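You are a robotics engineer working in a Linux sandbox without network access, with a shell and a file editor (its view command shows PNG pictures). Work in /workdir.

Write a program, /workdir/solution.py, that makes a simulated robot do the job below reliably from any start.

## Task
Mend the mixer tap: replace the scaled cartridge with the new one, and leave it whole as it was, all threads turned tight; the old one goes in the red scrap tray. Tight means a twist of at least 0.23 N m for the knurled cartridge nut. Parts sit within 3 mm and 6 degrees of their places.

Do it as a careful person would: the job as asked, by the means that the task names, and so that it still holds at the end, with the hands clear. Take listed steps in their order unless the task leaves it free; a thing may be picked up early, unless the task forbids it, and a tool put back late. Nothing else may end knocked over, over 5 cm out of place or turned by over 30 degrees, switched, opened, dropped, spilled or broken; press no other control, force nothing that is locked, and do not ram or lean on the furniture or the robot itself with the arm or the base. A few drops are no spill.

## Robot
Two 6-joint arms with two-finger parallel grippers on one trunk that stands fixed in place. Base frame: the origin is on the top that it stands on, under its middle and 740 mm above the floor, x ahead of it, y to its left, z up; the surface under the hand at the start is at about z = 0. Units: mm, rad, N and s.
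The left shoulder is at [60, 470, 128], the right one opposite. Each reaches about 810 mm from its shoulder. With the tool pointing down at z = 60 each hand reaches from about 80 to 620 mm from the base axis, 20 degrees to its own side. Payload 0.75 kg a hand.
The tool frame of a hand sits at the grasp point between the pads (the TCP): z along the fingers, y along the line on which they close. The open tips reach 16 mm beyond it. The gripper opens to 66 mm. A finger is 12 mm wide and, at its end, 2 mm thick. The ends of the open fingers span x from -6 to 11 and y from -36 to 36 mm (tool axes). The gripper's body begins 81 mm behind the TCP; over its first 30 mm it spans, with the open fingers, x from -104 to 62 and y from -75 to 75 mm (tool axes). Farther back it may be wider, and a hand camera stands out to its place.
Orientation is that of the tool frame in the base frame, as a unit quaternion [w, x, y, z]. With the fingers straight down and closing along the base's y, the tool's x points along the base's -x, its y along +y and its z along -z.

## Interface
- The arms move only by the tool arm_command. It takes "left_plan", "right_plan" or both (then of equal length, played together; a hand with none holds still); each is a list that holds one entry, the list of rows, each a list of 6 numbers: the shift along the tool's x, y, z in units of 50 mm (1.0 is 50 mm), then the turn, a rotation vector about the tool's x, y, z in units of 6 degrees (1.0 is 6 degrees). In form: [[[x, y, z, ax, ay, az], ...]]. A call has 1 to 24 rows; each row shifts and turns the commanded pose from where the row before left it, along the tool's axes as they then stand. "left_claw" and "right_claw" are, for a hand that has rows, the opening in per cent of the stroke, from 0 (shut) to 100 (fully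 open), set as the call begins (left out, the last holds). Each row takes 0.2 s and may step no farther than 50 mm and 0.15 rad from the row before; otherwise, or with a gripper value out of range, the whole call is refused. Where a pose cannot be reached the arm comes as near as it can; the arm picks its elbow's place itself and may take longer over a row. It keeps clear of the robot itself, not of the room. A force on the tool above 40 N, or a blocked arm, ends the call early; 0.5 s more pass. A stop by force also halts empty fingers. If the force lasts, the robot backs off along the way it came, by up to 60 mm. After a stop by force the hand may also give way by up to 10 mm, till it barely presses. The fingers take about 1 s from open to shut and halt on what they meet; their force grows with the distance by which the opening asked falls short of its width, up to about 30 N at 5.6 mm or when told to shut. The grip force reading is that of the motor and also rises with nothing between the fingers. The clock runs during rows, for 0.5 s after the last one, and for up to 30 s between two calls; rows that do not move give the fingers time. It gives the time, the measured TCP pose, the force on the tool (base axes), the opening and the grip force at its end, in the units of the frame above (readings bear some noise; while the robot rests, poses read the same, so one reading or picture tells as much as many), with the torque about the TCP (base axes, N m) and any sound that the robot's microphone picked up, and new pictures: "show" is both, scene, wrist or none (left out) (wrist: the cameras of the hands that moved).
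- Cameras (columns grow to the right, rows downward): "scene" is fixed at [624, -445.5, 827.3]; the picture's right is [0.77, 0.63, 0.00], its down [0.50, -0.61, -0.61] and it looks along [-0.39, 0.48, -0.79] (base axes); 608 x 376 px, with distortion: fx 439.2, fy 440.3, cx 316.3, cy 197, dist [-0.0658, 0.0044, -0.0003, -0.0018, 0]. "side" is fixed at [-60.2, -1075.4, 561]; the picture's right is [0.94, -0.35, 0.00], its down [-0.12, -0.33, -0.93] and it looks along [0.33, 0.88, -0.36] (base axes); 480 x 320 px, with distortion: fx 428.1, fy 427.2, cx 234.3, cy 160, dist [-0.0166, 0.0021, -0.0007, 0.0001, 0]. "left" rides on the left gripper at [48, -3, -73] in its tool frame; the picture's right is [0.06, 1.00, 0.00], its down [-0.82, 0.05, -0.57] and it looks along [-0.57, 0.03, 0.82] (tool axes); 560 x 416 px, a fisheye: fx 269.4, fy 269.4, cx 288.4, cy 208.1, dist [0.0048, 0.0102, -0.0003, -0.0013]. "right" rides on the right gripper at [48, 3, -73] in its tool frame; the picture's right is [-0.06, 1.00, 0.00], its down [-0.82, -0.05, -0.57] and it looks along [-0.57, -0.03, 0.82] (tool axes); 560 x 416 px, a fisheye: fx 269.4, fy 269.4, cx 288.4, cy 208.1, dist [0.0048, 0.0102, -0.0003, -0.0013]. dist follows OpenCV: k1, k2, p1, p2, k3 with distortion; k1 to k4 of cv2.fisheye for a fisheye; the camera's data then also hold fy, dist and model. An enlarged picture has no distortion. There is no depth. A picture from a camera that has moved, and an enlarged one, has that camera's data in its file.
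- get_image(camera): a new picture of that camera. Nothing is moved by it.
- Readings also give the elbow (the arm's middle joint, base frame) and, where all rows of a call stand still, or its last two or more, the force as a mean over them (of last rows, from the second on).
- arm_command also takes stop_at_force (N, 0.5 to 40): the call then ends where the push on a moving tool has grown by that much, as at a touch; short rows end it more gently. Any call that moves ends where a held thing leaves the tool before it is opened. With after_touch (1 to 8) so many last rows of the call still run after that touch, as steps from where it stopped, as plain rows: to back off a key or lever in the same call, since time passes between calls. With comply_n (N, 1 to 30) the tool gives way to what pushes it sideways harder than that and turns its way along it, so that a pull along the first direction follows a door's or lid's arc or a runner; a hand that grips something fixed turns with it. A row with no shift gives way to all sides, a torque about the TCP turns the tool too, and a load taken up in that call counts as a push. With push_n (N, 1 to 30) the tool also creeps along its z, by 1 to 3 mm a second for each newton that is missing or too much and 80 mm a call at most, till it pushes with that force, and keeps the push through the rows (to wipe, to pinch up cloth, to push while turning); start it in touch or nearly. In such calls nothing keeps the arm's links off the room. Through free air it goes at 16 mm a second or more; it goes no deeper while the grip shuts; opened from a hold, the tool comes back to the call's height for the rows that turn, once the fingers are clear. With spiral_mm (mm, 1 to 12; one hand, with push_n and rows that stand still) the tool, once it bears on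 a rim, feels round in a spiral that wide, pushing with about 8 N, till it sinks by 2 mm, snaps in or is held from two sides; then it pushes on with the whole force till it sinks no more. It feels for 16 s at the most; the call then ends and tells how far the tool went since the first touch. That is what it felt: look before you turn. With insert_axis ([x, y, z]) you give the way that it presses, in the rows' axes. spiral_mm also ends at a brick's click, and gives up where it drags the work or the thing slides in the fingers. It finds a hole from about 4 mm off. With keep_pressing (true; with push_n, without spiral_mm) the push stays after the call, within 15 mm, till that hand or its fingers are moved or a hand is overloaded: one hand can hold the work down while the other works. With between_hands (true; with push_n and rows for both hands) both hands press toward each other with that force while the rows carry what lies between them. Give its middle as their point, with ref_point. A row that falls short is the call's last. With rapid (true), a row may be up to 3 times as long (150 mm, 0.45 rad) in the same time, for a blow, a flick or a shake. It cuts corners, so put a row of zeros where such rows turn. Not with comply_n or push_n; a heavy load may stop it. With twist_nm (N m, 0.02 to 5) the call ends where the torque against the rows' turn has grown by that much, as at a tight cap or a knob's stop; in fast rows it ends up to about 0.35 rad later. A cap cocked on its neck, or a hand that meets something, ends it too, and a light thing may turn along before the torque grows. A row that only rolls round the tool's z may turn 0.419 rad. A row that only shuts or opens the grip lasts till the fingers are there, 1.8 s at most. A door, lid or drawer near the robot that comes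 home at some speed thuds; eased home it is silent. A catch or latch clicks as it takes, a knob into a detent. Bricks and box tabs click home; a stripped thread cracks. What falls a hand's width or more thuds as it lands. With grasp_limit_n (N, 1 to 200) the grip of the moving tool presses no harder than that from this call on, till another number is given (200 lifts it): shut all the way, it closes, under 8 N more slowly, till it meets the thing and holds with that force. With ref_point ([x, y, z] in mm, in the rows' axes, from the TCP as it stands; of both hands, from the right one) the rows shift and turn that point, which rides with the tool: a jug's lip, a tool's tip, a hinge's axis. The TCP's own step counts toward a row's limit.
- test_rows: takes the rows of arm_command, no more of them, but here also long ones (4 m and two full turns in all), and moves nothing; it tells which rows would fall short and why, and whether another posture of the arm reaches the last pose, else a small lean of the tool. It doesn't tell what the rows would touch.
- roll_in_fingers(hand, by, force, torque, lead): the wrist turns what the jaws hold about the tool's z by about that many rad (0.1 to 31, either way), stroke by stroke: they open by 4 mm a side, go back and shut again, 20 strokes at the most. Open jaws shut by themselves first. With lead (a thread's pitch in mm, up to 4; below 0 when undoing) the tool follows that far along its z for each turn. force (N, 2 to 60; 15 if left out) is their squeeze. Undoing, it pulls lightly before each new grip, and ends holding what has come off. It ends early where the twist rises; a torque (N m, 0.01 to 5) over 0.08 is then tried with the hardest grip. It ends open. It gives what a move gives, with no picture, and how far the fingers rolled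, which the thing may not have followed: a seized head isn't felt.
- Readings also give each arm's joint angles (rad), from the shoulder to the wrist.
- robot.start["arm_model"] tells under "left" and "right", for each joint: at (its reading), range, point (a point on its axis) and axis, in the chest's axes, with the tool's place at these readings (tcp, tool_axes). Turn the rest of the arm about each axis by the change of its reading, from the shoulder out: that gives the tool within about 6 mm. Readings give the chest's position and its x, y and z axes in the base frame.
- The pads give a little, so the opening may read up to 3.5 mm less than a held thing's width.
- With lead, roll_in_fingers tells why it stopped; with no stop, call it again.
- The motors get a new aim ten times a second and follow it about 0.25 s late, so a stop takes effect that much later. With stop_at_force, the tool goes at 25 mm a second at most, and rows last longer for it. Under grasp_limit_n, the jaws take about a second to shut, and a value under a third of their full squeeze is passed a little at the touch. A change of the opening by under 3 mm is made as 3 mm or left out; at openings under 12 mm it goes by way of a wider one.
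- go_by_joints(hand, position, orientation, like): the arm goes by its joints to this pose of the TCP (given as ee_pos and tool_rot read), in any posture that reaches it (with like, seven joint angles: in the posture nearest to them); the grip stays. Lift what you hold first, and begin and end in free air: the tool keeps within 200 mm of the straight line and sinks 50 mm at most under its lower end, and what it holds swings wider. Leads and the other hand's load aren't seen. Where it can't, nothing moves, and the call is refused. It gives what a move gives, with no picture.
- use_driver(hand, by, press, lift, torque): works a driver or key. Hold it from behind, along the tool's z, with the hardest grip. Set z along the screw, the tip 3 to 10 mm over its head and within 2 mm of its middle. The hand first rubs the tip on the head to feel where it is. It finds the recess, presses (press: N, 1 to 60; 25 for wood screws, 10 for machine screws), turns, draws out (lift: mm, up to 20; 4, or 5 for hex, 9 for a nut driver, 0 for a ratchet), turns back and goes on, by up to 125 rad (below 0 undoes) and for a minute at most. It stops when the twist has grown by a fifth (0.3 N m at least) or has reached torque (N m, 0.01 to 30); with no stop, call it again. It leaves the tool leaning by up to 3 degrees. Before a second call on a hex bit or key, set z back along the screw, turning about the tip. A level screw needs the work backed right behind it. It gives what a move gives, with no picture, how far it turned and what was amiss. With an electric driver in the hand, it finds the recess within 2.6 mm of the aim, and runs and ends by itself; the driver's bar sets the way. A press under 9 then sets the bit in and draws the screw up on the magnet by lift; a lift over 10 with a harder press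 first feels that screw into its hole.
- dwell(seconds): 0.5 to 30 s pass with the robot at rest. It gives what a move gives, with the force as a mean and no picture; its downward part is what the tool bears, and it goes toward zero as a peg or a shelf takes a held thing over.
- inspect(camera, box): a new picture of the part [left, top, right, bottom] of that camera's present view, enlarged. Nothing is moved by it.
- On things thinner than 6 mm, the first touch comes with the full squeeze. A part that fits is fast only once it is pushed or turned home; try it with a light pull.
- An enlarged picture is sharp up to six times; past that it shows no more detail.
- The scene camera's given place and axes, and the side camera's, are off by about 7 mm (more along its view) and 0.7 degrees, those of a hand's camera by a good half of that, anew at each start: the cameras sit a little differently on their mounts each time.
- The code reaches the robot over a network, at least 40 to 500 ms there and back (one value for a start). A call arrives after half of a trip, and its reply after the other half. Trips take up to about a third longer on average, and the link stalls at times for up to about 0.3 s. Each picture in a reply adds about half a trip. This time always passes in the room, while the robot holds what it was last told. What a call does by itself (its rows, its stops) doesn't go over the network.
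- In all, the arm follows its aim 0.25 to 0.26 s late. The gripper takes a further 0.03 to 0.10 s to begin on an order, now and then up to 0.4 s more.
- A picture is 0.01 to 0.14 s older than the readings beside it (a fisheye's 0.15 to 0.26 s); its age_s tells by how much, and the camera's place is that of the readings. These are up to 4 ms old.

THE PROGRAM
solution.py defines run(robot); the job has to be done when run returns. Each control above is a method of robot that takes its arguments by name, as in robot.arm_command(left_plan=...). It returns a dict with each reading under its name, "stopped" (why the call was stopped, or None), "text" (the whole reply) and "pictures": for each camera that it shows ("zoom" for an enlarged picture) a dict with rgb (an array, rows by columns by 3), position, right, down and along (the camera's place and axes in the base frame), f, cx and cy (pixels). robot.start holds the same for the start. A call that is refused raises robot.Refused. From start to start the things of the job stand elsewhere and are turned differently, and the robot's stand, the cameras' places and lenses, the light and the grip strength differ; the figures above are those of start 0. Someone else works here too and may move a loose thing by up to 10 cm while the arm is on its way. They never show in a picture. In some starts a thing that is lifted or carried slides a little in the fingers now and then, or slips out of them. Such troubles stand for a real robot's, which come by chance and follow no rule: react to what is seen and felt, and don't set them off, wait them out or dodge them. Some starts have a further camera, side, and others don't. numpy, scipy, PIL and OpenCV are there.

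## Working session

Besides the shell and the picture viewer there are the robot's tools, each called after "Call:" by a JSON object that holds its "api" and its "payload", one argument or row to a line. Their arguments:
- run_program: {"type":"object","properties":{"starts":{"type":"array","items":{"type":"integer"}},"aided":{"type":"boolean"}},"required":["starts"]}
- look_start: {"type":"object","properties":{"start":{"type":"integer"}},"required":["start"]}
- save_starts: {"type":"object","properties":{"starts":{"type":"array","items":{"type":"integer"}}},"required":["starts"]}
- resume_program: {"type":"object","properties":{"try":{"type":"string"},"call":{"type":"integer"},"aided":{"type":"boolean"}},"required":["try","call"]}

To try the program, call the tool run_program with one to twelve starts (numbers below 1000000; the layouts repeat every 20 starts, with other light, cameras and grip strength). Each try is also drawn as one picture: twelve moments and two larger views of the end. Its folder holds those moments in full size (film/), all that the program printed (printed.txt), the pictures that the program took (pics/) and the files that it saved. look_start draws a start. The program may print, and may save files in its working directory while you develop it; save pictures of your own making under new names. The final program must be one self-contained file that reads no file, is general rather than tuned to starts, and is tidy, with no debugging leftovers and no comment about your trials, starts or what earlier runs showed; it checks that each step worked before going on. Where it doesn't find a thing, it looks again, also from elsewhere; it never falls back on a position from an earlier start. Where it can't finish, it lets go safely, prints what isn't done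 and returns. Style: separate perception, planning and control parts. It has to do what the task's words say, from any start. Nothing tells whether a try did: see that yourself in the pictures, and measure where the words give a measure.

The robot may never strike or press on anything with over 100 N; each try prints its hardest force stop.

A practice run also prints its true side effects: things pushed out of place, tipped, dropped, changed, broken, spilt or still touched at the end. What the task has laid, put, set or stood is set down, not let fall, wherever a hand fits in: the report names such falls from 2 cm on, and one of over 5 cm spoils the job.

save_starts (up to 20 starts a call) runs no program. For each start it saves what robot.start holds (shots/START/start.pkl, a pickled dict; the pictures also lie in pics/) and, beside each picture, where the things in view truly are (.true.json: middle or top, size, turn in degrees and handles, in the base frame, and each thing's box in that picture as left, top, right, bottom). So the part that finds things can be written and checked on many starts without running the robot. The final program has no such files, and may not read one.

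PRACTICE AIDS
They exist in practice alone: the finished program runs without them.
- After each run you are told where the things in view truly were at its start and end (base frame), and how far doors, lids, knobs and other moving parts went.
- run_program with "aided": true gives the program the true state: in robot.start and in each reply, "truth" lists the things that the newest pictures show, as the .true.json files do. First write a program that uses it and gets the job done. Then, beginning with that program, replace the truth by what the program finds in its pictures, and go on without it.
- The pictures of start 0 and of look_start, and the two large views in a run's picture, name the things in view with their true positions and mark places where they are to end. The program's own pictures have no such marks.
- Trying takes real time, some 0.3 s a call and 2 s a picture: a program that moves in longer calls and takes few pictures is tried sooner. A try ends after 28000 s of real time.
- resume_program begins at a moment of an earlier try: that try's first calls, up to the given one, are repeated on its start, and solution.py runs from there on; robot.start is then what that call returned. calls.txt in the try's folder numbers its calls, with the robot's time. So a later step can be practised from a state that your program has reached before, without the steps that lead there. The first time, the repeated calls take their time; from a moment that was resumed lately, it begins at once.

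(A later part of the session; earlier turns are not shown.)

```bash
cd /workdir/src; ls -la; cat a_geo.py b_see.py
```

```text
total 104
drwxr-xr-x 2 agent agent  4096 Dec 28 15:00 .
drwxr-xr-x 9 agent agent  4096 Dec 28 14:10 ..
-rw-r--r-- 1 agent agent  1812 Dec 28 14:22 a_geo.py
-rw-r--r-- 1 agent agent 11817 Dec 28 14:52 b_see.py
-rw-r--r-- 1 agent agent  1465 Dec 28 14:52 b_shapes.py
-rw-r--r-- 1 agent agent  1857 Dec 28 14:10 c_chain.py
-rw-r--r-- 1 agent agent  3639 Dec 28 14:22 d_arm.py
-rw-r--r-- 1 agent agent   796 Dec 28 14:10 dbg.py
-rw-r--r-- 1 agent agent   957 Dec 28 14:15 e10.py
-rw-r--r-- 1 agent agent   665 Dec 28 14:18 e11.py
-rw-r--r-- 1 agent agent  1218 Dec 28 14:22 e12.py
-rw-r--r-- 1 agent agent   743 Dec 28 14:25 e13.py
-rw-r--r-- 1 agent agent  1338 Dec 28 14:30 e14.py
-rw-r--r-- 1 agent agent  1209 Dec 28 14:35 e15.py
-rw-r--r-- 1 agent agent  2144 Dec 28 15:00 e16.py
-rw-r--r-- 1 agent agent   777 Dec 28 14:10 e8.py
-rw-r--r-- 1 agent agent   864 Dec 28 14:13 e9.py
-rw-r--r-- 1 agent agent    77 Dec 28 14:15 mkx.sh
-rw-r--r-- 1 agent agent  1971 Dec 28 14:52 t_dim.py
-rw-r--r-- 1 agent agent   907 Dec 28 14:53 t_side.py
-rw-r--r-- 1 agent agent  2898 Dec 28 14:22 xhand.py
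-rw-r--r-- 1 agent agent 10978 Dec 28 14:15 xsee.py
import itertools

import cv2
import numpy as np
from scipy.spatial.transform import Rotation

# ------------------------------------------------------------------------------------------------
# Geometry
# ------------------------------------------------------------------------------------------------

UP = np.array([0.0, 0.0, 1.0])


class Trouble(Exception):
    """A step did not work."""


def turn(vector):
    return cv2.Rodrigues(np.asarray(vector, float))[0]


def turn_of(matrix):
    return Rotation.from_matrix(matrix).as_rotvec()


def frame(rotation=np.eye(3), position=(0, 0, 0)):
    result = np.eye(4)
    result[:3, :3], result[:3, 3] = rotation, position
    return result


def inverse(pose):
    return frame(pose[:3, :3].T, -pose[:3, :3].T @ pose[:3, 3])


def carry(pose, points):
    return np.asarray(points, float) @ pose[:3, :3].T + pose[:3, 3]


def nudged(pose, change):
    """The pose shifted by change[:3] and turned about its own origin by change[3:]."""
    return frame(turn(change[3:]) @ pose[:3, :3], pose[:3, 3] + change[:3])


def gap(goal, pose):
    """The change that takes a pose to the goal."""
    return np.r_[goal[:3, 3] - pose[:3, 3], turn_of(goal[:3, :3] @ pose[:3, :3].T)]


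def unit(vectors):
    vectors = np.asarray(vectors, float)
    return vectors / (np.linalg.norm(vectors, axis=-1, keepdims=True) + 1e-12)


def wrapped(angle, period=2 * np.pi):
    return (angle + period / 2) % period - period / 2


def pointing_down(position, heading=0.0, lean=0.0):
    """A tool pose with the fingers down, leaning toward the heading; the camera is on the far side."""
    return frame(turn(heading * UP) @ np.diag([-1.0, 1.0, -1.0]) @ turn([0, -lean, 0]), position)


def at_height(pose, height):
    return frame(pose[:3, :3], [pose[0, 3], pose[1, 3], height])


# ------------------------------------------------------------------------------------------------
# Perception: pictures, shapes, and fitting the shapes' edges to the pictures
# ------------------------------------------------------------------------------------------------

class View:
    """One picture with its lens. Points are given in the camera's frame."""

    def __init__(self, picture):
        self.rgb = cv2.GaussianBlur(np.asarray(picture["rgb"], np.float32), (0, 0), 0.8)
        axes = np.array([picture["right"], picture["down"], picture["along"]]).T
        self.pose = frame(Rotation.from_matrix(axes).as_matrix(), picture["position"])
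        self.focal = np.array([picture["f"], picture.get("fy", picture["f"])])
        self.centre = np.array([picture["cx"], picture["cy"]])
        self.fisheye = picture.get("model") == "fisheye"
        self.dist = np.asarray(picture.get("dist", np.zeros(5)), float)
        self.size = np.array(self.rgb.shape[1::-1])
        self.usable = np.zeros(self.rgb.shape[:2], np.float32)
        self.usable[3:-3, 3:-3] = 1
        if self.fisheye:
            rows, columns = np.indices(self.usable.shape)
            self.usable[np.hypot(columns - self.centre[0], rows - self.centre[1]) > 1.07 * self.focal[0]] = 0

    def project(self, points):
        radius = np.hypot(points[..., 0], points[..., 1]) + 1e-9
        angle = np.arctan2(radius, points[..., 2])
        spread = np.minimum(angle, 1.8) if self.fisheye else np.tan(np.minimum(angle, 1.2))
        k, square = self.dist, spread ** 2
        higher = square ** 3 * (k[2] + k[3] * square) if self.fisheye else 0
        scale = spread * (1 + square * (k[0] + k[1] * square) + higher) / radius
        return points[..., :2] * scale[..., None] * self.focal + self.centre

    def sample(self, pixels, image=None):
        image = self.rgb if image is None else image
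        flat = pixels.reshape(-1, 2).astype(np.float32)
        flat = np.pad(flat, ((0, 512 - len(flat) % 512), (0, 0))).reshape(-1, 512, 2)
        values = cv2.remap(image, flat, None, cv2.INTER_LINEAR).reshape(-1, *image.shape[2:])
        return values[:pixels.size // 2].reshape(*pixels.shape[:-1], *image.shape[2:])

    def shows(self, pixels):
        return self.sample(pixels, self.usable) > 0.99

    def cover(self, outline, margin):
        """Leaves what lies within the outline out of all measurements."""
        corners = [np.round(self.project(outline)).astype(np.int32)]
        cv2.fillPoly(self.usable, corners, 0)
        cv2.polylines(self.usable, corners, True, 0, int(2 * margin * self.focal[0]) + 1)


# How strongly the colours on an edge's inner and outer side speak for it.

def any_step(inner, outer):
    return np.linalg.norm(outer - inner, axis=-1) / 1.7


def dark_inside(inner, outer):
    return (outer - inner).mean(-1)


def light_inside(inner, outer):
    return (inner - outer)[..., :2].mean(-1)


def warmth(colours):
    return colours[..., 0] - colours[..., 2]


def warm_inside(inner, outer):
    return warmth(inner) - warmth(outer)


def blue_inside(inner, outer):
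    return warmth(outer) - warmth(inner)


def wood_outside(inner, outer):
    return np.minimum((outer - inner)[..., 1], 3 * (warmth(outer) - warmth(inner)) + 10)


# An edge is an array of points, each paired with one a little farther on. It runs clockwise round its inner side.

def line(start, end, pitch=1.5):
    start, end = np.asarray(start, float), np.asarray(end, float)
    count = max(2, round(np.linalg.norm(end - start) / pitch))
    points = start + (np.arange(count)[:, None] + 0.5) / count * (end - start)
    return np.stack([points, points + 0.05 * unit(end - start)], 1)


def loop(corners, pitch=1.5):
    return np.concatenate([line(a, b, pitch) for a, b in zip(corners, np.roll(corners, -1, 0))])


def rectangle(x0, x1, y0, y1, z, pitch=1.5):
    return loop([(x0, y0, z), (x0, y1, z), (x1, y1, z), (x1, y0, z)], pitch)


def ring(radius, z, pitch=1.5):
    angles = np.linspace(0, 2 * np.pi, round(2 * np.pi * radius / pitch), endpoint=False)[:, None] - [0, 0.002]
    return np.stack([radius * np.cos(angles), radius * np.sin(angles), np.full_like(angles, z)], -1)


def flanks(radius, z0, z1, eye):
    """The two lines along which a cylinder's wall turns away from the eye."""
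    bearing, spread = np.arctan2(eye[1], eye[0]), np.arccos(min(1, radius / np.hypot(eye[0], eye[1])))
    right, left = ([radius * np.cos(a), radius * np.sin(a)] for a in (bearing + spread, bearing - spread))
    return np.concatenate([line(right + [z1], right + [z0]), line(left + [z0], left + [z1])])


class Shape:
    """A solid of upright cylinders (radius, z0, z1) and boxes (x0, x1, y0, y1, z0, z1), with the edges to look for."""

    def __init__(self, cylinders=(), boxes=(), edges=(), walls=()):
        self.cylinders, self.boxes, self.edges, self.walls = cylinders, boxes, list(edges), walls

    def edges_from(self, eye):
        return self.edges + [(flanks(radius, z0, z1, eye), test) for radius, z0, z1, test in self.walls]

    def hides(self, points, eye, margin):
        """Which points lie behind the solid, grown by the margin, as seen from the eye."""
        way = eye - points
        way[np.abs(way) < 1e-6] = 1e-6
        hidden = np.zeros(len(points), bool)
        for box in self.boxes:
            ends = (np.reshape(box, (3, 2)) + [-margin, margin] - points[..., None]) / way[..., None]
            hidden |= np.maximum(ends.min(2).max(1), 0) < np.minimum(ends.max(2).min(1), 1)
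        square = (way[:, :2] ** 2).sum(1)
        nearest = -(way * points)[:, :2].sum(1) / square
        for radius, z0, z1 in self.cylinders:
            half = np.sqrt(np.maximum(nearest ** 2 + ((radius + margin) ** 2 - (points[:, :2] ** 2).sum(1)) / square, 0))
            ends = np.sort((np.array([z0 - margin, z1 + margin]) - points[:, 2:]) / way[:, 2:])
            hidden |= np.maximum(nearest - half, ends[:, 0]).clip(0) < np.minimum(nearest + half, ends[:, 1]).clip(None, 1)
        return hidden


class Thing:
    """A shape at a pose in its parent's frame; without a parent, in the frame of the work board."""

    def __init__(self, name, shape, pose=np.eye(4), parent=None):
        self.name, self.shape, self.pose, self.parent = name, shape, pose.copy(), parent

    @property
    def placed(self):
        return self.pose if self.parent is None else self.parent.placed @ self.pose

    def attach(self, parent):
        """Hands the thing over to another parent, where it now is."""
        self.pose, self.parent = self.placed if parent is None else inverse(parent.placed) @ self.placed, parent


def visible_edges(thing, camera, things):
    """The thing's edges, in its own frame, without the stretches that are hidden from the camera."""
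    eye, placed = camera.placed[:3, 3], thing.placed
    edges = thing.shape.edges_from(carry(inverse(placed), eye))
    points = carry(placed, np.concatenate([edge[:, 0] for edge, _ in edges]))
    seen = np.ones(len(points), bool)
    for other in things:
        inward = inverse(other.placed)
        margin = -0.25 if other is thing or other is thing.parent else 0.0 if other.parent is thing else 1.0
        seen &= ~other.shape.hides(carry(inward, points), carry(inward, eye), margin)
    parts = np.split(seen, np.cumsum([len(edge) for edge, _ in edges])[:-1])
    return [(edge[part], test) for (edge, test), part in zip(edges, parts) if part.any()]


def across_and_along(pixels):
    along = unit(pixels[..., 1, :] - pixels[..., 0, :])
    return along[..., ::-1] * [1, -1], along


def find_steps(view, pixels, reach, test):
    """The three clearest steps across each point of a projected edge: where they lie, and how far to trust them."""
    across, along = across_and_along(pixels)
    offsets = np.arange(-reach - 2, reach + 2.01, 0.5)
    track = pixels[:, :1] + offsets[:, None] * across[:, None]
    colours = sum(view.sample(track + side * along[:, None]) for side in (-1.5, 0, 1.5)) / 3
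    strength = np.where(view.shows(track[:, 2:-2]), test(colours[:, :-4], colours[:, 4:]), np.inf)
    low, middle, high = (part.clip(None, 1e4) for part in (strength[:, :-2], strength[:, 1:-1], strength[:, 2:]))
    peaks = np.where((middle > low) & (middle >= high) & (middle > 4) & (middle < 1e4), middle, 0)
    exact = offsets[3:-3] + 0.25 * (high - low) / np.maximum(2 * middle - low - high, 1e-6)
    best = np.argsort(-peaks, 1)[:, :3]
    peaks = np.take_along_axis(peaks, best, 1)
    places = (pixels[:, 0] * across).sum(1)[:, None] + np.take_along_axis(exact, best, 1)
    return across, places, peaks / (peaks + 12) * np.sqrt(peaks / (peaks[:, :1] + 1e-6))


def fit(camera, views, targets, things, spreads, reaches):
    """Adjusts the poses of the things in spreads, within about these spreads, till the targets' edges meet the pictures.

    The reaches are the angles over which steps are sought, round by round. Gives for each target the share
    of its visible edges that was found and the number of points in that share.
    """
    movers, first = list(spreads), [thing.pose for thing in spreads]
    spread = np.concatenate([spreads[thing] for thing in movers])
    basis = np.diag(spread)[spread > 0]
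    state, found = np.zeros(len(basis)), {target: (0.0, 0) for target in targets}

    def apply(values):
        for thing, pose, change in zip(movers, first, (values @ basis).reshape(-1, 6)):
            thing.pose = nudged(pose, change)

    for reach in reaches:
        groups = []
        for target in targets:
            edges, relative = visible_edges(target, camera, things), inverse(camera.placed) @ target.placed
            for view in views:
                marks = []
                for edge, test in edges:
                    pixels = view.project(carry(relative, edge))
                    shown = view.shows(pixels[:, 0])
                    if shown.any():
                        steps = find_steps(view, pixels[shown], max(2.5, reach * view.focal[0]), test)
                        marks.append((edge[shown, 0], *steps))
                if marks:
                    groups.append((target, view, *map(np.concatenate, zip(*marks))))
        if not groups:
            break

        def predicted(values):
            apply(values)
            inward = inverse(camera.placed)
            return np.concatenate([(view.project(carry(inward @ target.placed, points)) * across).sum(1)
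                                   for target, view, points, across, _, _ in groups])

        places, trust = (np.concatenate([group[i] for group in groups]) for i in (4, 5))
        focal = np.concatenate([np.full(len(group[2]), group[1].focal[0]) for group in groups])
        finest = np.maximum(0.5, 0.0012 * focal)
        base, origin, rows = predicted(state), state, np.arange(len(places))
        slope = np.stack([(predicted(state + 1e-3 * step) - base) * 1e3 for step in np.eye(len(state))], 1)
        for share in np.geomspace(1 / 2, 1 / 6, 6):
            width = np.maximum(share * reach * focal, finest)
            misses = (places - (base + slope @ (state - origin))[:, None]) / width[:, None]
            weights = trust / (1 + misses ** 2) ** 2
            choice, scaled = weights.argmax(1), slope / width[:, None]
            miss, weight = misses[rows, choice], 0.3 * weights[rows, choice]
            stiffness = scaled.T @ (scaled * weight[:, None]) + np.eye(len(state))
            state = state + np.linalg.solve(stiffness, scaled.T @ (weight * miss) - state)
        apply(state)
        met = (np.abs(miss * width) < 2 * finest) & (weight > 0)
        owner = np.concatenate([np.full(len(group[2]), targets.index(group[0])) for group in groups])
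        found.update({targets[i]: (met[owner == i].mean(), met[owner == i].sum()) for i in set(owner)})
    return found
```

```bash
cd /workdir/src; cat b_shapes.py c_chain.py d_arm.py dbg.py
```

```text
# The things of the job. The board's frame has its origin on the table under the tap's usual axis, x toward the back.

BOARD_TOP = 9.0
BOARD = Shape(edges=[(rectangle(-147.5, 127.5, -327.5, 327.5, BOARD_TOP, 6), wood_outside)])
TAP = Shape(cylinders=[(28, 46, 50), (24, 46, 107), (16.5, 107, 117)],
            boxes=[(-55, 55, -75, 75, 9, 15), (-40, 40, -56, 56, 15, 46), (-114, 0, -17, 17, 60, 100)],
            edges=[(rectangle(-40, 40, -56, 56, 46, 3), warm_inside), (ring(24, 107), any_step),
                   (ring(13.5, 117), any_step), (ring(16.0, 117), any_step)])
CARTRIDGE = Shape(cylinders=[(12.5, 0, 30), (9, 30, 38)], boxes=[(-4, 4, -4, 4, 38, 58)],
                  edges=[(ring(12.5, 1), blue_inside), (ring(12.5, 30), any_step), (ring(9, 30), light_inside),
                         (ring(9, 37), light_inside), (rectangle(-4, 4, -4, 4, 57.2, 1), any_step)],
                  walls=[(12.5, 1, 30, blue_inside)])
NUT = Shape(cylinders=[(20, 0, 26)], edges=[(ring(19.5, 26), any_step), (ring(10, 26), any_step), (ring(20, 0), any_step)])
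COVER = Shape(cylinders=[(24, 0, 30)], edges=[(ring(24, 30), any_step), (ring(11, 34), any_step), (ring(24, 0), any_step)],
              walls=[(24, 0, 30, any_step)])
LEVER = Shape(cylinders=[(20, 0, 21)], boxes=[(-78, -10, -9, 9, 13, 22)],
              edges=[(ring(20, 21), any_step), (ring(20, 0), any_step), (rectangle(-78, -18, -9, 9, 22), any_step)],
              walls=[(20, 0, 21, any_step)])

class Chain:
    """The kinematics of one arm, in the base frame."""

    def __init__(self, start, side):
        model = start["arm_model"][side]
        self.moving = [i for i, axis in enumerate(model["axis"]) if np.linalg.norm(axis) > 0.5]
        chest = np.array(start["chest position"])
        self.rest = np.array(model["at"])[self.moving]
        self.low, self.high = np.array(model["range"])[self.moving].T
        self.points = np.array(model["point"])[self.moving] + chest
        self.axes = unit(np.array(model["axis"])[self.moving])
        self.tool = frame(Rotation.from_matrix(np.array(model["tool_axes"]).T).as_matrix(), model["tcp"] + chest)

    def forward(self, joints):
        """The tool's pose and its Jacobian."""
        pose, axes, points = np.eye(4), [], []
        for axis, point, angle in zip(self.axes, self.points, joints - self.rest):
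            axes.append(pose[:3, :3] @ axis)
            points.append(carry(pose, point))
            rotation = turn(axis * angle)
            pose = pose @ frame(rotation, point - rotation @ point)
        pose = pose @ self.tool
        return pose, np.vstack([np.cross(axes, pose[:3, 3] - points).T, np.transpose(axes)])

    def solve(self, goal, joints):
        """The joint angles nearest to the given ones that come closest to the goal, and how far they miss it."""
        scale = np.repeat([1.0, 200.0], 3)
        for _ in range(40):
            pose, jacobian = self.forward(joints)
            miss, jacobian = gap(goal, pose) * scale, jacobian * scale[:, None]
            if np.linalg.norm(miss) < 0.05:
                break
            step = np.linalg.solve(jacobian.T @ jacobian + 25 * np.eye(6), jacobian.T @ miss)
            joints = np.clip(joints + step * min(1, 0.4 / np.abs(step).max()), self.low, self.high)
        return joints, np.linalg.norm(miss)


class Arm:
    """Moves one hand in the base frame, making up for the play that friction leaves in its joints."""

    PLAY = np.array([1.2, 11.0, 3.0, 2.0, 2.5, 1.2]) * 1e-3

    def __init__(self, link, side):
        self.link, self.side = link, side
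        self.chain = Chain(link.robot.start, side)
        self.slack = np.zeros(6)

    def reading(self, name):
        return self.link.state[self.side + "_" + name]

    @property
    def joints(self):
        return np.array(self.reading("joint angles"))[self.chain.moving]

    @property
    def pose(self):
        w, x, y, z = self.reading("tool_rot")
        return frame(Rotation.from_quat([x, y, z, w]).as_matrix(), self.reading("ee_pos"))

    def send(self, changes, **options):
        """Runs one row for each change, given in base axes."""
        axes, rows = self.pose[:3, :3], []
        for change in changes:
            rows.append([float(v) for v in np.r_[change[:3] @ axes / 50, change[3:] @ axes / np.radians(6)]])
            axes = turn(change[3:]) @ axes
        if "claw" in options:
            options[self.side + "_claw"] = float(options.pop("claw"))
        return self.link.call("arm_command", **{self.side + "_plan": [rows]}, **options)

    def _slack_for(self, travel):
        ahead = np.sign(travel) * np.maximum(self.PLAY, np.sign(travel) * self.slack)
        return np.where(np.abs(travel) > 3e-4, ahead, self.slack)

    def shift(self, change, pace=30.0, **options):
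        """One straight move of at most 24 rows; the first row also takes up the slack."""
        before, jacobian = self.pose, self.chain.forward(self.joints)[1]
        count = int(min(24, max(1, np.ceil(np.linalg.norm(change[:3]) / pace), np.ceil(np.linalg.norm(change[3:]) / 0.1))))
        first = self._slack_for(np.linalg.solve(jacobian, change))
        end = self.chain.forward(self.chain.solve(nudged(before, change), self.joints)[0])[1]
        last = first if count == 1 else self._slack_for(np.linalg.solve(end, change))
        changes = np.tile((change + end @ last - jacobian @ first) / count, (count, 1))
        changes[0] += jacobian @ (first - self.slack)
        reply = self.send(changes, **options)
        went = gap(self.pose, before)
        travel, slack = np.linalg.solve(end, went), last + np.linalg.solve(end, change - went)
        moved = np.abs(travel) > 1.5e-3
        self.slack = np.clip(np.where(moved, np.sign(travel) * self.PLAY, slack), -2 * self.PLAY, 2 * self.PLAY)
        if reply["stopped"]:
            self.slack[:] = 0
        return reply

    def trim(self, change, tolerance=(0.3, 0.3, 1.5, 0.015, 0.015, 0.015)):
        """The part of a small change that is worth making, seeing that a joint which turns back lands less surely."""
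        jacobian = self.chain.forward(self.joints)[1]
        slope, wanted = jacobian / np.array(tolerance)[:, None], change / tolerance
        options = []
        for used in itertools.product((0, 1), repeat=6):
            part = slope * used
            travel = np.linalg.solve(part.T @ part + 100 * np.eye(6), part.T @ wanted)
            doubt = 0.12 * self.PLAY * used + 0.25 * np.abs(self._slack_for(travel) - self.slack)
            options.append((np.sum((part @ travel - wanted) ** 2) + np.sum((slope * doubt) ** 2), tuple(travel)))
        return jacobian @ min(options)[1]


class Link:
    """The robot and its newest readings."""

    def __init__(self, robot):
        self.robot, self.state = robot, dict(robot.start)

    def call(self, name, **arguments):
        reply = getattr(self.robot, name)(**arguments)
        self.state.update(reply)
        return reply


import pickle, time
np.set_printoptions(precision=2,suppress=True,linewidth=220)
LOG=[]
class Spy:
    def __init__(s,robot): s._r=robot; s.start=robot.start; s.Refused=robot.Refused; s.tag=''; s.n=0; LOG.append(('start',{},dict(robot.start)))
    def __getattr__(s,name):
        def f(**k):
            r=getattr(s._r,name)(**k); s.n+=1; LOG.append((name+':'+s.tag,k,dict(r))); return r
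        return f
def stash(): pickle.dump(LOG,open('log.pkl','wb'))
def tr(r,*names):
    for t in r.get('truth',[]):
        if any(n in t['name'] for n in names): print('   ',t['name'],t.get('centre'),t.get('size'),t.get('yaw'),t.get('tilt'),t.get('foot_top_z'))
def extra(r): return [l for l in r['text'].split('\n') if not l.startswith(('left_','right_','chest','clock','left joints','right joints'))]
```

```bash
cd /workdir/src; cat xsee.py; cat xhand.py; cat mkx.sh; cat ../dev/mont.py
```

```text
class View:
    def __init__(self, picture):
        self.rgb = np.asarray(picture["rgb"], np.float32)
        self.soft = cv2.GaussianBlur(self.rgb, (0, 0), 0.8)
        axes = np.array([picture["right"], picture["down"], picture["along"]]).T
        self.pose = frame(Rotation.from_matrix(axes).as_matrix(), picture["position"])
        self.focal = np.array([picture["f"], picture.get("fy", picture["f"])])
        self.centre = np.array([picture["cx"], picture["cy"]])
        self.fisheye = picture.get("model") == "fisheye"
        self.dist = np.asarray(picture.get("dist", np.zeros(5)), float)
        self.size = np.array(self.rgb.shape[1::-1])

    def _stretch(self, square):
        k = self.dist
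        higher = square ** 3 * (k[2] + k[3] * square) if self.fisheye else 0
        return 1 + square * (k[0] + k[1] * square) + higher

    def project(self, points):
        radius = np.hypot(points[..., 0], points[..., 1]) + 1e-9
        angle = np.arctan2(radius, points[..., 2])
        spread = angle if self.fisheye else np.tan(np.minimum(angle, 1.2))
        scale = spread * self._stretch(spread ** 2) / radius
        return points[..., :2] * scale[..., None] * self.focal + self.centre

    def rays(self, pixels):
        flat = (np.asarray(pixels, float) - self.centre) / self.focal
        radius = np.linalg.norm(flat, axis=-1) + 1e-12
        spread = radius
        for _ in range(6):
            spread = radius / self._stretch(spread ** 2)
        angle = spread if self.fisheye else np.arctan(spread)
        return np.concatenate([flat * (np.sin(angle) / radius)[..., None], np.cos(angle)[..., None]], -1)

    def shows(self, pixels, margin=3):
        inside = ((pixels > margin) & (pixels < self.size - 1 - margin)).all(-1)
        if self.fisheye:
            inside &= np.linalg.norm(pixels - self.centre, axis=-1) < 1.08 * self.focal[0] - margin
        return inside

    def sample(self, pixels, image=None):
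        image = self.soft if image is None else image
        flat = pixels.reshape(-1, 2).astype(np.float32)
        flat = np.pad(flat, ((0, -len(flat) % 256), (0, 0))).reshape(-1, 256, 2)
        values = cv2.remap(image, flat, None, cv2.INTER_LINEAR, borderMode=cv2.BORDER_REPLICATE)
        return values.reshape(-1, *image.shape[2:])[:pixels.size // 2].reshape(*pixels.shape[:-1], *image.shape[2:])

def segment(start, end, count):
    """Edge points and, in the second layer, points a little farther along the edge."""
    start, end = np.asarray(start, float), np.asarray(end, float)
    points = start + (np.arange(count)[:, None] + 0.5) / count * (end - start)
    return np.stack([points, points + 0.05 * unit(end - start)], 1)

def any_step(before, after):
    return np.linalg.norm(after - before, axis=-1) / 1.7

def darker_inside(before, after):
    return (after - before).mean(-1)

def normals_of(view, edge):
    pixels = view.project(edge)
    along = unit(pixels[:, 1] - pixels[:, 0])
    return pixels[:, 0], np.stack([along[:, 1], -along[:, 0]], 1), along

def find_steps(view, edge, reach, contrast, weakest):
    pixels, normal, along = normals_of(view, edge)
    pace = 0.5
    offsets = np.arange(-reach - 2, reach + 2.01, pace)
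    line = pixels[:, None] + offsets[None, :, None] * normal[:, None]
    colours = sum(view.sample(line + s * along[:, None]) for s in (-1.5, 0, 1.5)) / 3
    strength = contrast(colours[:, :-4], colours[:, 4:]) * view.shows(line[:, 2:-2])
    low, mid, high = strength[:, :-2], strength[:, 1:-1], strength[:, 2:]
    peaks = np.where((mid > low) & (mid >= high) & (mid > weakest) & (low != 0) & (high != 0), mid, 0)
    exact = offsets[3:-3] + pace * 0.5 * (high - low) / np.maximum(2 * mid - low - high, 1e-6)
    best = np.argsort(-peaks, 1)[:, :3]
    found = (pixels * normal).sum(1)[:, None] + np.take_along_axis(exact, best, 1)
    return normal, found, np.take_along_axis(peaks, best, 1)

class Edges:
    def __init__(self, view, model, contrast=any_step, weakest=4.0, seen=None, weight=1.0):
        self.view, self.model, self.contrast, self.weakest, self.seen, self.weight = view, model, contrast, weakest, seen, weight

def fit_edges(groups, start, spread, reaches, prior=None, ret=False):
    state, spread = np.array(start, float), np.asarray(spread, float)
    prior = state.copy() if prior is None else prior
    for reach in reaches:
        marks = []
        for g in groups:
            edge = g.model(state)
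            keep = g.view.shows(g.view.project(edge[:, 0]))
            if g.seen is not None:
                keep &= g.seen(state)
            if keep.any():
                marks.append((g, keep) + find_steps(g.view, edge[keep], reach, g.contrast, g.weakest))
        if not marks:
            return None
        def across(values):
            return np.concatenate([(g.view.project(g.model(values)[keep, 0]) * normal).sum(1) for g, keep, normal, _, _ in marks])
        found = np.concatenate([m[3] for m in marks])
        power = np.concatenate([m[4] / (m[4] + 3 * m[0].weakest) * np.sqrt(m[4] / (m[4][:, :1] + 1e-6)) for m in marks])
        trust = np.concatenate([np.full(len(m[2]), m[0].weight) for m in marks])
        base, origin = across(state), state.copy()
        slope = np.stack([(across(state + 1e-3 * d) - base) / 1e-3 for d in np.diag(spread)], 1)
        rows = np.arange(len(base))
        for width in np.geomspace(max(reach / 2, 0.6), max(reach / 6, 0.5), 6):
            miss = found - (base + slope @ ((state - origin) / spread))[:, None]
            fits = power / (1 + (miss / width) ** 2) ** 2
            choice = fits.argmax(1)
            miss, weight = miss[rows, choice], fits[rows, choice] * trust / width ** 2
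            normal_matrix = slope.T @ (slope * weight[:, None]) + np.eye(len(state))
            state = state + spread * np.linalg.solve(normal_matrix, slope.T @ (weight * miss) - (state - prior) / spread)
    good = (np.abs(miss) < 1.0) & (weight > 0)
    cov = np.linalg.inv(normal_matrix) * np.outer(spread, spread)
    if ret: return state, good, cov, miss, marks
    return state, good.mean(), good.sum(), cov

def draw(view, edges, scale=2, gamma=.8, col=(0,255,0), img=None):
    im = img if img is not None else cv2.resize(np.clip(255*(view.rgb/255)**gamma,0,255).astype(np.uint8),None,fx=scale,fy=scale,interpolation=cv2.INTER_CUBIC)
    uv=view.project(edges[:,0] if edges.ndim==3 else edges)
    for u in uv[view.shows(uv,0)]: cv2.circle(im,tuple(np.round(((u+.5)*scale-.5)*8).astype(int).tolist()),8,col,-1,cv2.LINE_AA,3)
    return im
MOUNT={'left':frame(turn([-0.49,-0.4611,1.4593]),[47.6,-2.9,-72.6]),'right':frame(turn([-0.4687,-0.4981,1.575]),[47.6,2.9,-72.6])}
FINGER=np.array([[8.35, -0.06, 16.35], [-2.63, -0.09, 16.32], [-26.18, 6.65, -50.23], [7.75, 2.42, 14.79], [17.6, 24.64, -34.56]])
_c=np.array([47.6,0,-72.6]); FINGER=(FINGER-_c)@turn([0,np.radians(.35),0]).T+_c-[.3,0,0]
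def finger_edges(o):
    A,B,C,A2,D=FINGER; out=[]
    for s in(1,-1):
        m=lambda p:(p+[0,o/2,0])*[1,s,1]
        for a,b,n,lo,hi in[(A,B,8,.15,.85),(B,C,24,.05,.9),(D,A2,24,.2,.96)]:
            p,q=m(a+(b-a)*lo),m(a+(b-a)*hi)
            out.append(segment(q,p,n) if s==1 else segment(p,q,n))
    return np.concatenate(out)
def find_mount(v,h,o):
    M=MOUNT[h]; E=finger_edges(o)
    px,n,_=normals_of(v,carry(inverse(M),E))
    D=np.mgrid[-12:12.1:1,-11:11.1:1,-12:12.1:2].reshape(3,-1).T
    px=v.project(carry(inverse(M),E[None,::2,0]-D[:,None])); g=np.log(v.soft.mean(2)+10); n=n[::2]
    a,b=v.sample(px-3*n,g),v.sample(px+3*n,g)
    x0=np.r_[D[np.clip(b-a,-.5,.7).sum(1).argmax()],0,0,0]
    x,f,n,cov=fit_edges([Edges(v,lambda x:carry(inverse(nudged(M,x)),E),darker_inside,8)],x0,np.r_[[4]*3,[.004]*3],[6,3,3],prior=np.zeros(6))
    return nudged(M,x),f
def loop(corners,pitch):
    corners=np.asarray(corners,float)
    return np.concatenate([segment(a,b,max(2,int(np.linalg.norm(b-a)/pitch))) for a,b in zip(corners,np.roll(corners,-1,0))])
def rect(x0,x1,y0,y1,z,pitch): return loop([(x0,y0,z),(x0,y1,z),(x1,y1,z),(x1,y0,z)],pitch)
def board_edges(i=2,p=6): return rect(-150+i,130-i,-330+i,330-i,9,p)
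def wood_outside(before,after):
    warm=after[...,0]-after[...,2]-(before[...,0]-before[...,2])
    return np.minimum((after-before)[...,1],3*warm+10)
def finger_free(v,mount,o,px):
    A,B,C,A2,D=FINGER
    mask=np.zeros(v.rgb.shape[:2],np.uint8)
    for s in(1,-1):
        ring=np.array([A,B,C,[-28,7,-62],[10,60,-70],[28,60,-55],[20,27,-40],D,A2])
        pts=loop((ring+[0,o/2,0])*[1,s,1],3)[:,0]
        cv2.fillPoly(mask,[np.round(v.project(carry(inverse(mount),pts))).astype(np.int32)],1)
    return cv2.dilate(mask,np.ones((9,9),np.uint8))
def locate(v,cam0,mount,o,wide=True,B=board_edges()):
    mask=finger_free(v,mount,o,None).astype(np.float32)
    x0=np.zeros(6)
    tcp=lambda x:nudged(cam0@inverse(mount),x)@mount
    if wide:
        px,n,_=normals_of(v,carry(inverse(cam0),B)); 
        D=np.radians(np.mgrid[-9:9.1:1.,-9:9.1:1.,-9:9.1:1.5].reshape(3,-1).T)
        T=cam0@inverse(mount); Rs=Rotation.from_rotvec(D).as_matrix()
        pts=carry(inverse(mount),np.einsum('ni,dij->dnj',B[::3,0]-T[:3,3],Rs)@T[:3,:3]); px=v.project(pts); n=n[::3]
        sc=np.clip(wood_outside(v.sample(px-6*n),v.sample(px+6*n)),-20,50)*v.shows(px)*(v.sample(px,mask)==0)
        x0[3:]=D[sc.sum(1).argmax()]
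    model=lambda x:carry(inverse(tcp(x)),B)
    g=Edges(v,model,wood_outside,12,seen=lambda x:v.sample(v.project(model(x)[:,0]),mask)==0)
    x,good,cov,miss,mk=fit_edges([g],x0,np.r_[[10]*3,[.06]*3],[14,8,4,3] if wide else [6,3,3],prior=np.zeros(6),ret=True)
    return tcp(x),x,good,cov,miss

def ring(r,z,n=60,c=(0,0)):
    a=np.arange(n)*2*np.pi/n; return np.stack([np.c_[c[0]+r*np.cos(a+d),c[1]+r*np.sin(a+d),np.full(n,z)] for d in(0,-.002)],1)
def hidden(P,eye):
    t=np.linspace(.02,1,60)[:,None,None]; Q=P+(eye-P)*t; r=np.hypot(Q[...,0],Q[...,1]); z=Q[...,2]
    return (((r<26)&(z>47)&(z<169))|((Q[...,0]<0)&(Q[...,0]>-114)&(abs(Q[...,1])<17)&(z>60)&(z<100))|((Q[...,0]<0)&(Q[...,0]>-80)&(abs(Q[...,1])<11)&(z>156)&(z<169))).any(0)
_b=np.array([(-40,-56,46),(-40,56,46),(40,56,46),(40,-56,46.)])
BLOCK=np.concatenate([segment(a,b,30) for a,b in zip(_b,np.roll(_b,-1,0))])
def wood_inside(b,a): return (b[...,0]-b[...,2])-(a[...,0]-a[...,2])
def locate2(views,T,mount,o,reaches=(14,8,4,3),spread=(6,.03)):
    groups=[]; eye=(T@mount)[:3,3]; B=board_edges(2.5)
    bs=~hidden(BLOCK[:,0],eye)&np.repeat([eye[0]>-40,eye[1]<56,eye[0]<40,eye[1]>-56],30); ds=~hidden(B[:,0],eye)
    for v in views:
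        mask=finger_free(v,mount,o,None).astype(np.float32)
        for E,con,s0 in((B,wood_outside,ds),(BLOCK,wood_inside,bs)):
            model=lambda x,E=E:carry(inverse(nudged(T,x)@mount),E)
            groups.append(Edges(v,model,con,12,seen=lambda x,v=v,mask=mask,model=model,s0=s0:s0&(v.sample(v.project(model(x)[:,0]),mask)==0)))
    x,f,n,cov=fit_edges(groups,np.zeros(6),np.repeat(spread,3),reaches)
    return nudged(T,x),f,np.sqrt(np.diag(cov))
M16={'left': [44.72437, -1.36118, -70.00105, -0.49246, -0.464, 1.46582], 'right': [46.82258, 6.55573, -67.57552, -0.46736, -0.4962, 1.58096]}
E16={'left': [-0.59456, 2.57304, 4.0377, -0.02725, 0.03483, -0.01736], 'right': [-1.55873, 8.50716, 0.35509, 0.0011, 0.03047, -0.05356]}
def down(p,yaw=0,pitch=0): return pointing_down(p,np.radians(yaw),-np.radians(pitch))
class H(Arm):
    def __init__(s,link,side,tap,err=None,mount=None):
        Arm.__init__(s,link,side); s.tap=np.array([tap[0],tap[1],0.]); s.err=np.array(err if err is not None else np.zeros(6)); s.mount=None if mount is None else frame(turn(mount[3:]),mount[:3])
    def read(s): return frame(position=-s.tap)@s.pose
    def true(s): return nudged(s.read(),s.err)
    def pic(s,tag):
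        s.link.robot.tag=tag; p=s.link.call('get_image',camera=s.side)['pictures'][s.side]; s.link.robot.tag=''; return p
    def look(s,tag='look'):
        v=View(s.pic(tag)); T,f,sd=locate2([v],s.true(),s.mount,s.reading('opening'),spread=(3,.015)); s.err=gap(T,s.read()); LOG[-1][2]['est']=(s.side,T,s.mount); print(tag,T[:3,3],'err',s.err*[1,1,1,57,57,57],round(f,2))
    def to(s,T,**k): return s.shift(gap(T,s.true()),**k)
    def settle(s,T,tol=.6,n=6,zt=1.):
        for i in range(n):
            g=gap(T,s.true())
            if np.hypot(*g[:2])<tol and abs(g[2])<zt and np.linalg.norm(g[3:])<.012: break
            s.shift(g if np.linalg.norm(g[:3])>5 else s.trim(g))
    def sink(s,T,step=4.,tol=.6,quiet=False):
        o=[]
        for i in range(14):
            g=gap(T,s.true()); o.append('%.1f/%.0f/%.1f'%(np.hypot(*g[:2]),-g[2],57*np.linalg.norm(g[3:])))
            if g[2]>-1 and (np.hypot(*g[:2])<tol or i>9): break
            g[2]=np.clip(g[2],-step,0); s.shift(s.trim(g),pace=2)
        if not quiet: print('sink',' '.join(o))
    def by(s,d,**k): return s.shift(np.r_[d,0,0,0],**k)
    def claw(s,c,n=6,**k): return s.send([np.zeros(6)]*n,claw=c,**k)
    def roll(s,ang,dz=0,pace=.3,**k):
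        n=int(np.ceil(abs(ang)/pace)); return s.link.call('arm_command',**{s.side+'_plan':[[[0,0,-dz/50/n,0,0,float(ang/n/np.radians(6))]]*n]},**k)
    def zoom(s,P,rad,tag='z'):
        cam=s.true()@s.mount; q=carry(inverse(cam),P); t=np.arctan2(np.hypot(q[0],q[1]),q[2]); c=q[:2]/np.hypot(q[0],q[1])*t*269.4+[288.4,208.1]; w=min(150,269*rad/np.linalg.norm(q)); c=np.clip(c,w,[560-w,416-w])
        s.link.robot.tag=tag; r=s.link.call('inspect',camera=s.side,box=[int(b) for b in [c[0]-w,c[1]-w,c[0]+w,c[1]+w]]); s.link.robot.tag=''; LOG[-1][2]['est']=(s.side,s.true(),s.mount); return r
    def pr(s,tag=''):
        r=s.link.state; print(tag,s.link.robot.n,s.true()[:3,3].round(1),'F',s.reading('contact_force'),'Tz',s.reading('wrist_torque')[2],'o',s.reading('opening'),'q6',s.joints[5],r['stopped'] or '')
def both(robot,tap=(320,30)):
    link=Link(Spy(robot)); return [H(link,h,tap,E16[h],M16[h]) for h in('left','right')]
cat a_geo.py xsee.py c_chain.py d_arm.py dbg.py xhand.py $1 > ../solution.py
import pickle,sys,cv2,numpy as np
def load(run,start=None):
    import glob
    if isinstance(run,str) and '_' in run: run,start=run.split('_')
    return pickle.load(open(sorted(glob.glob(f'/workdir/runs/{int(run):03d}_start{"*" if start is None else start}/log.pkl'))[0],'rb'))
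def pics(log,tag=None):
    out=[]
    for i,(n,k,r) in enumerate(log):
        for c,p in r.get('pictures',{}).items():
            if tag is None or n.split(':')[-1] in tag.split(','): out.append((i,n,c,p,r))
    return out
def mont(ims,cols,w,fn='/workdir/v/a.png',labels=None):
    h=max(int(round(i.shape[0]*w/i.shape[1])) for i in ims); T=[]
    for j,i in enumerate(ims):
        i=cv2.resize(i,(w,int(round(i.shape[0]*w/i.shape[1]))),interpolation=cv2.INTER_AREA if w<i.shape[1] else cv2.INTER_CUBIC); o=np.zeros((h,w,3),np.uint8); o[:i.shape[0]]=i
        if labels: cv2.putText(o,str(labels[j]),(4,16),0,.55,(0,255,0),2)
        T.append(o)
    while len(T)%cols: T.append(T[0]*0)
    cv2.imwrite(fn,np.vstack([np.hstack(T[r:r+cols]) for r in range(0,len(T),cols)])[:,:,::-1])
if __name__=='__main__':
    P=pics(load(sys.argv[1]),sys.argv[2])
    if len(sys.argv)>5: P=eval('P['+sys.argv[5]+']')
    mont([p[3]['rgb'] for p in P],int(sys.argv[3]),int(sys.argv[4]),labels=[f'{p[0]} {p[1].split(":")[-1]}' for p in P])
```

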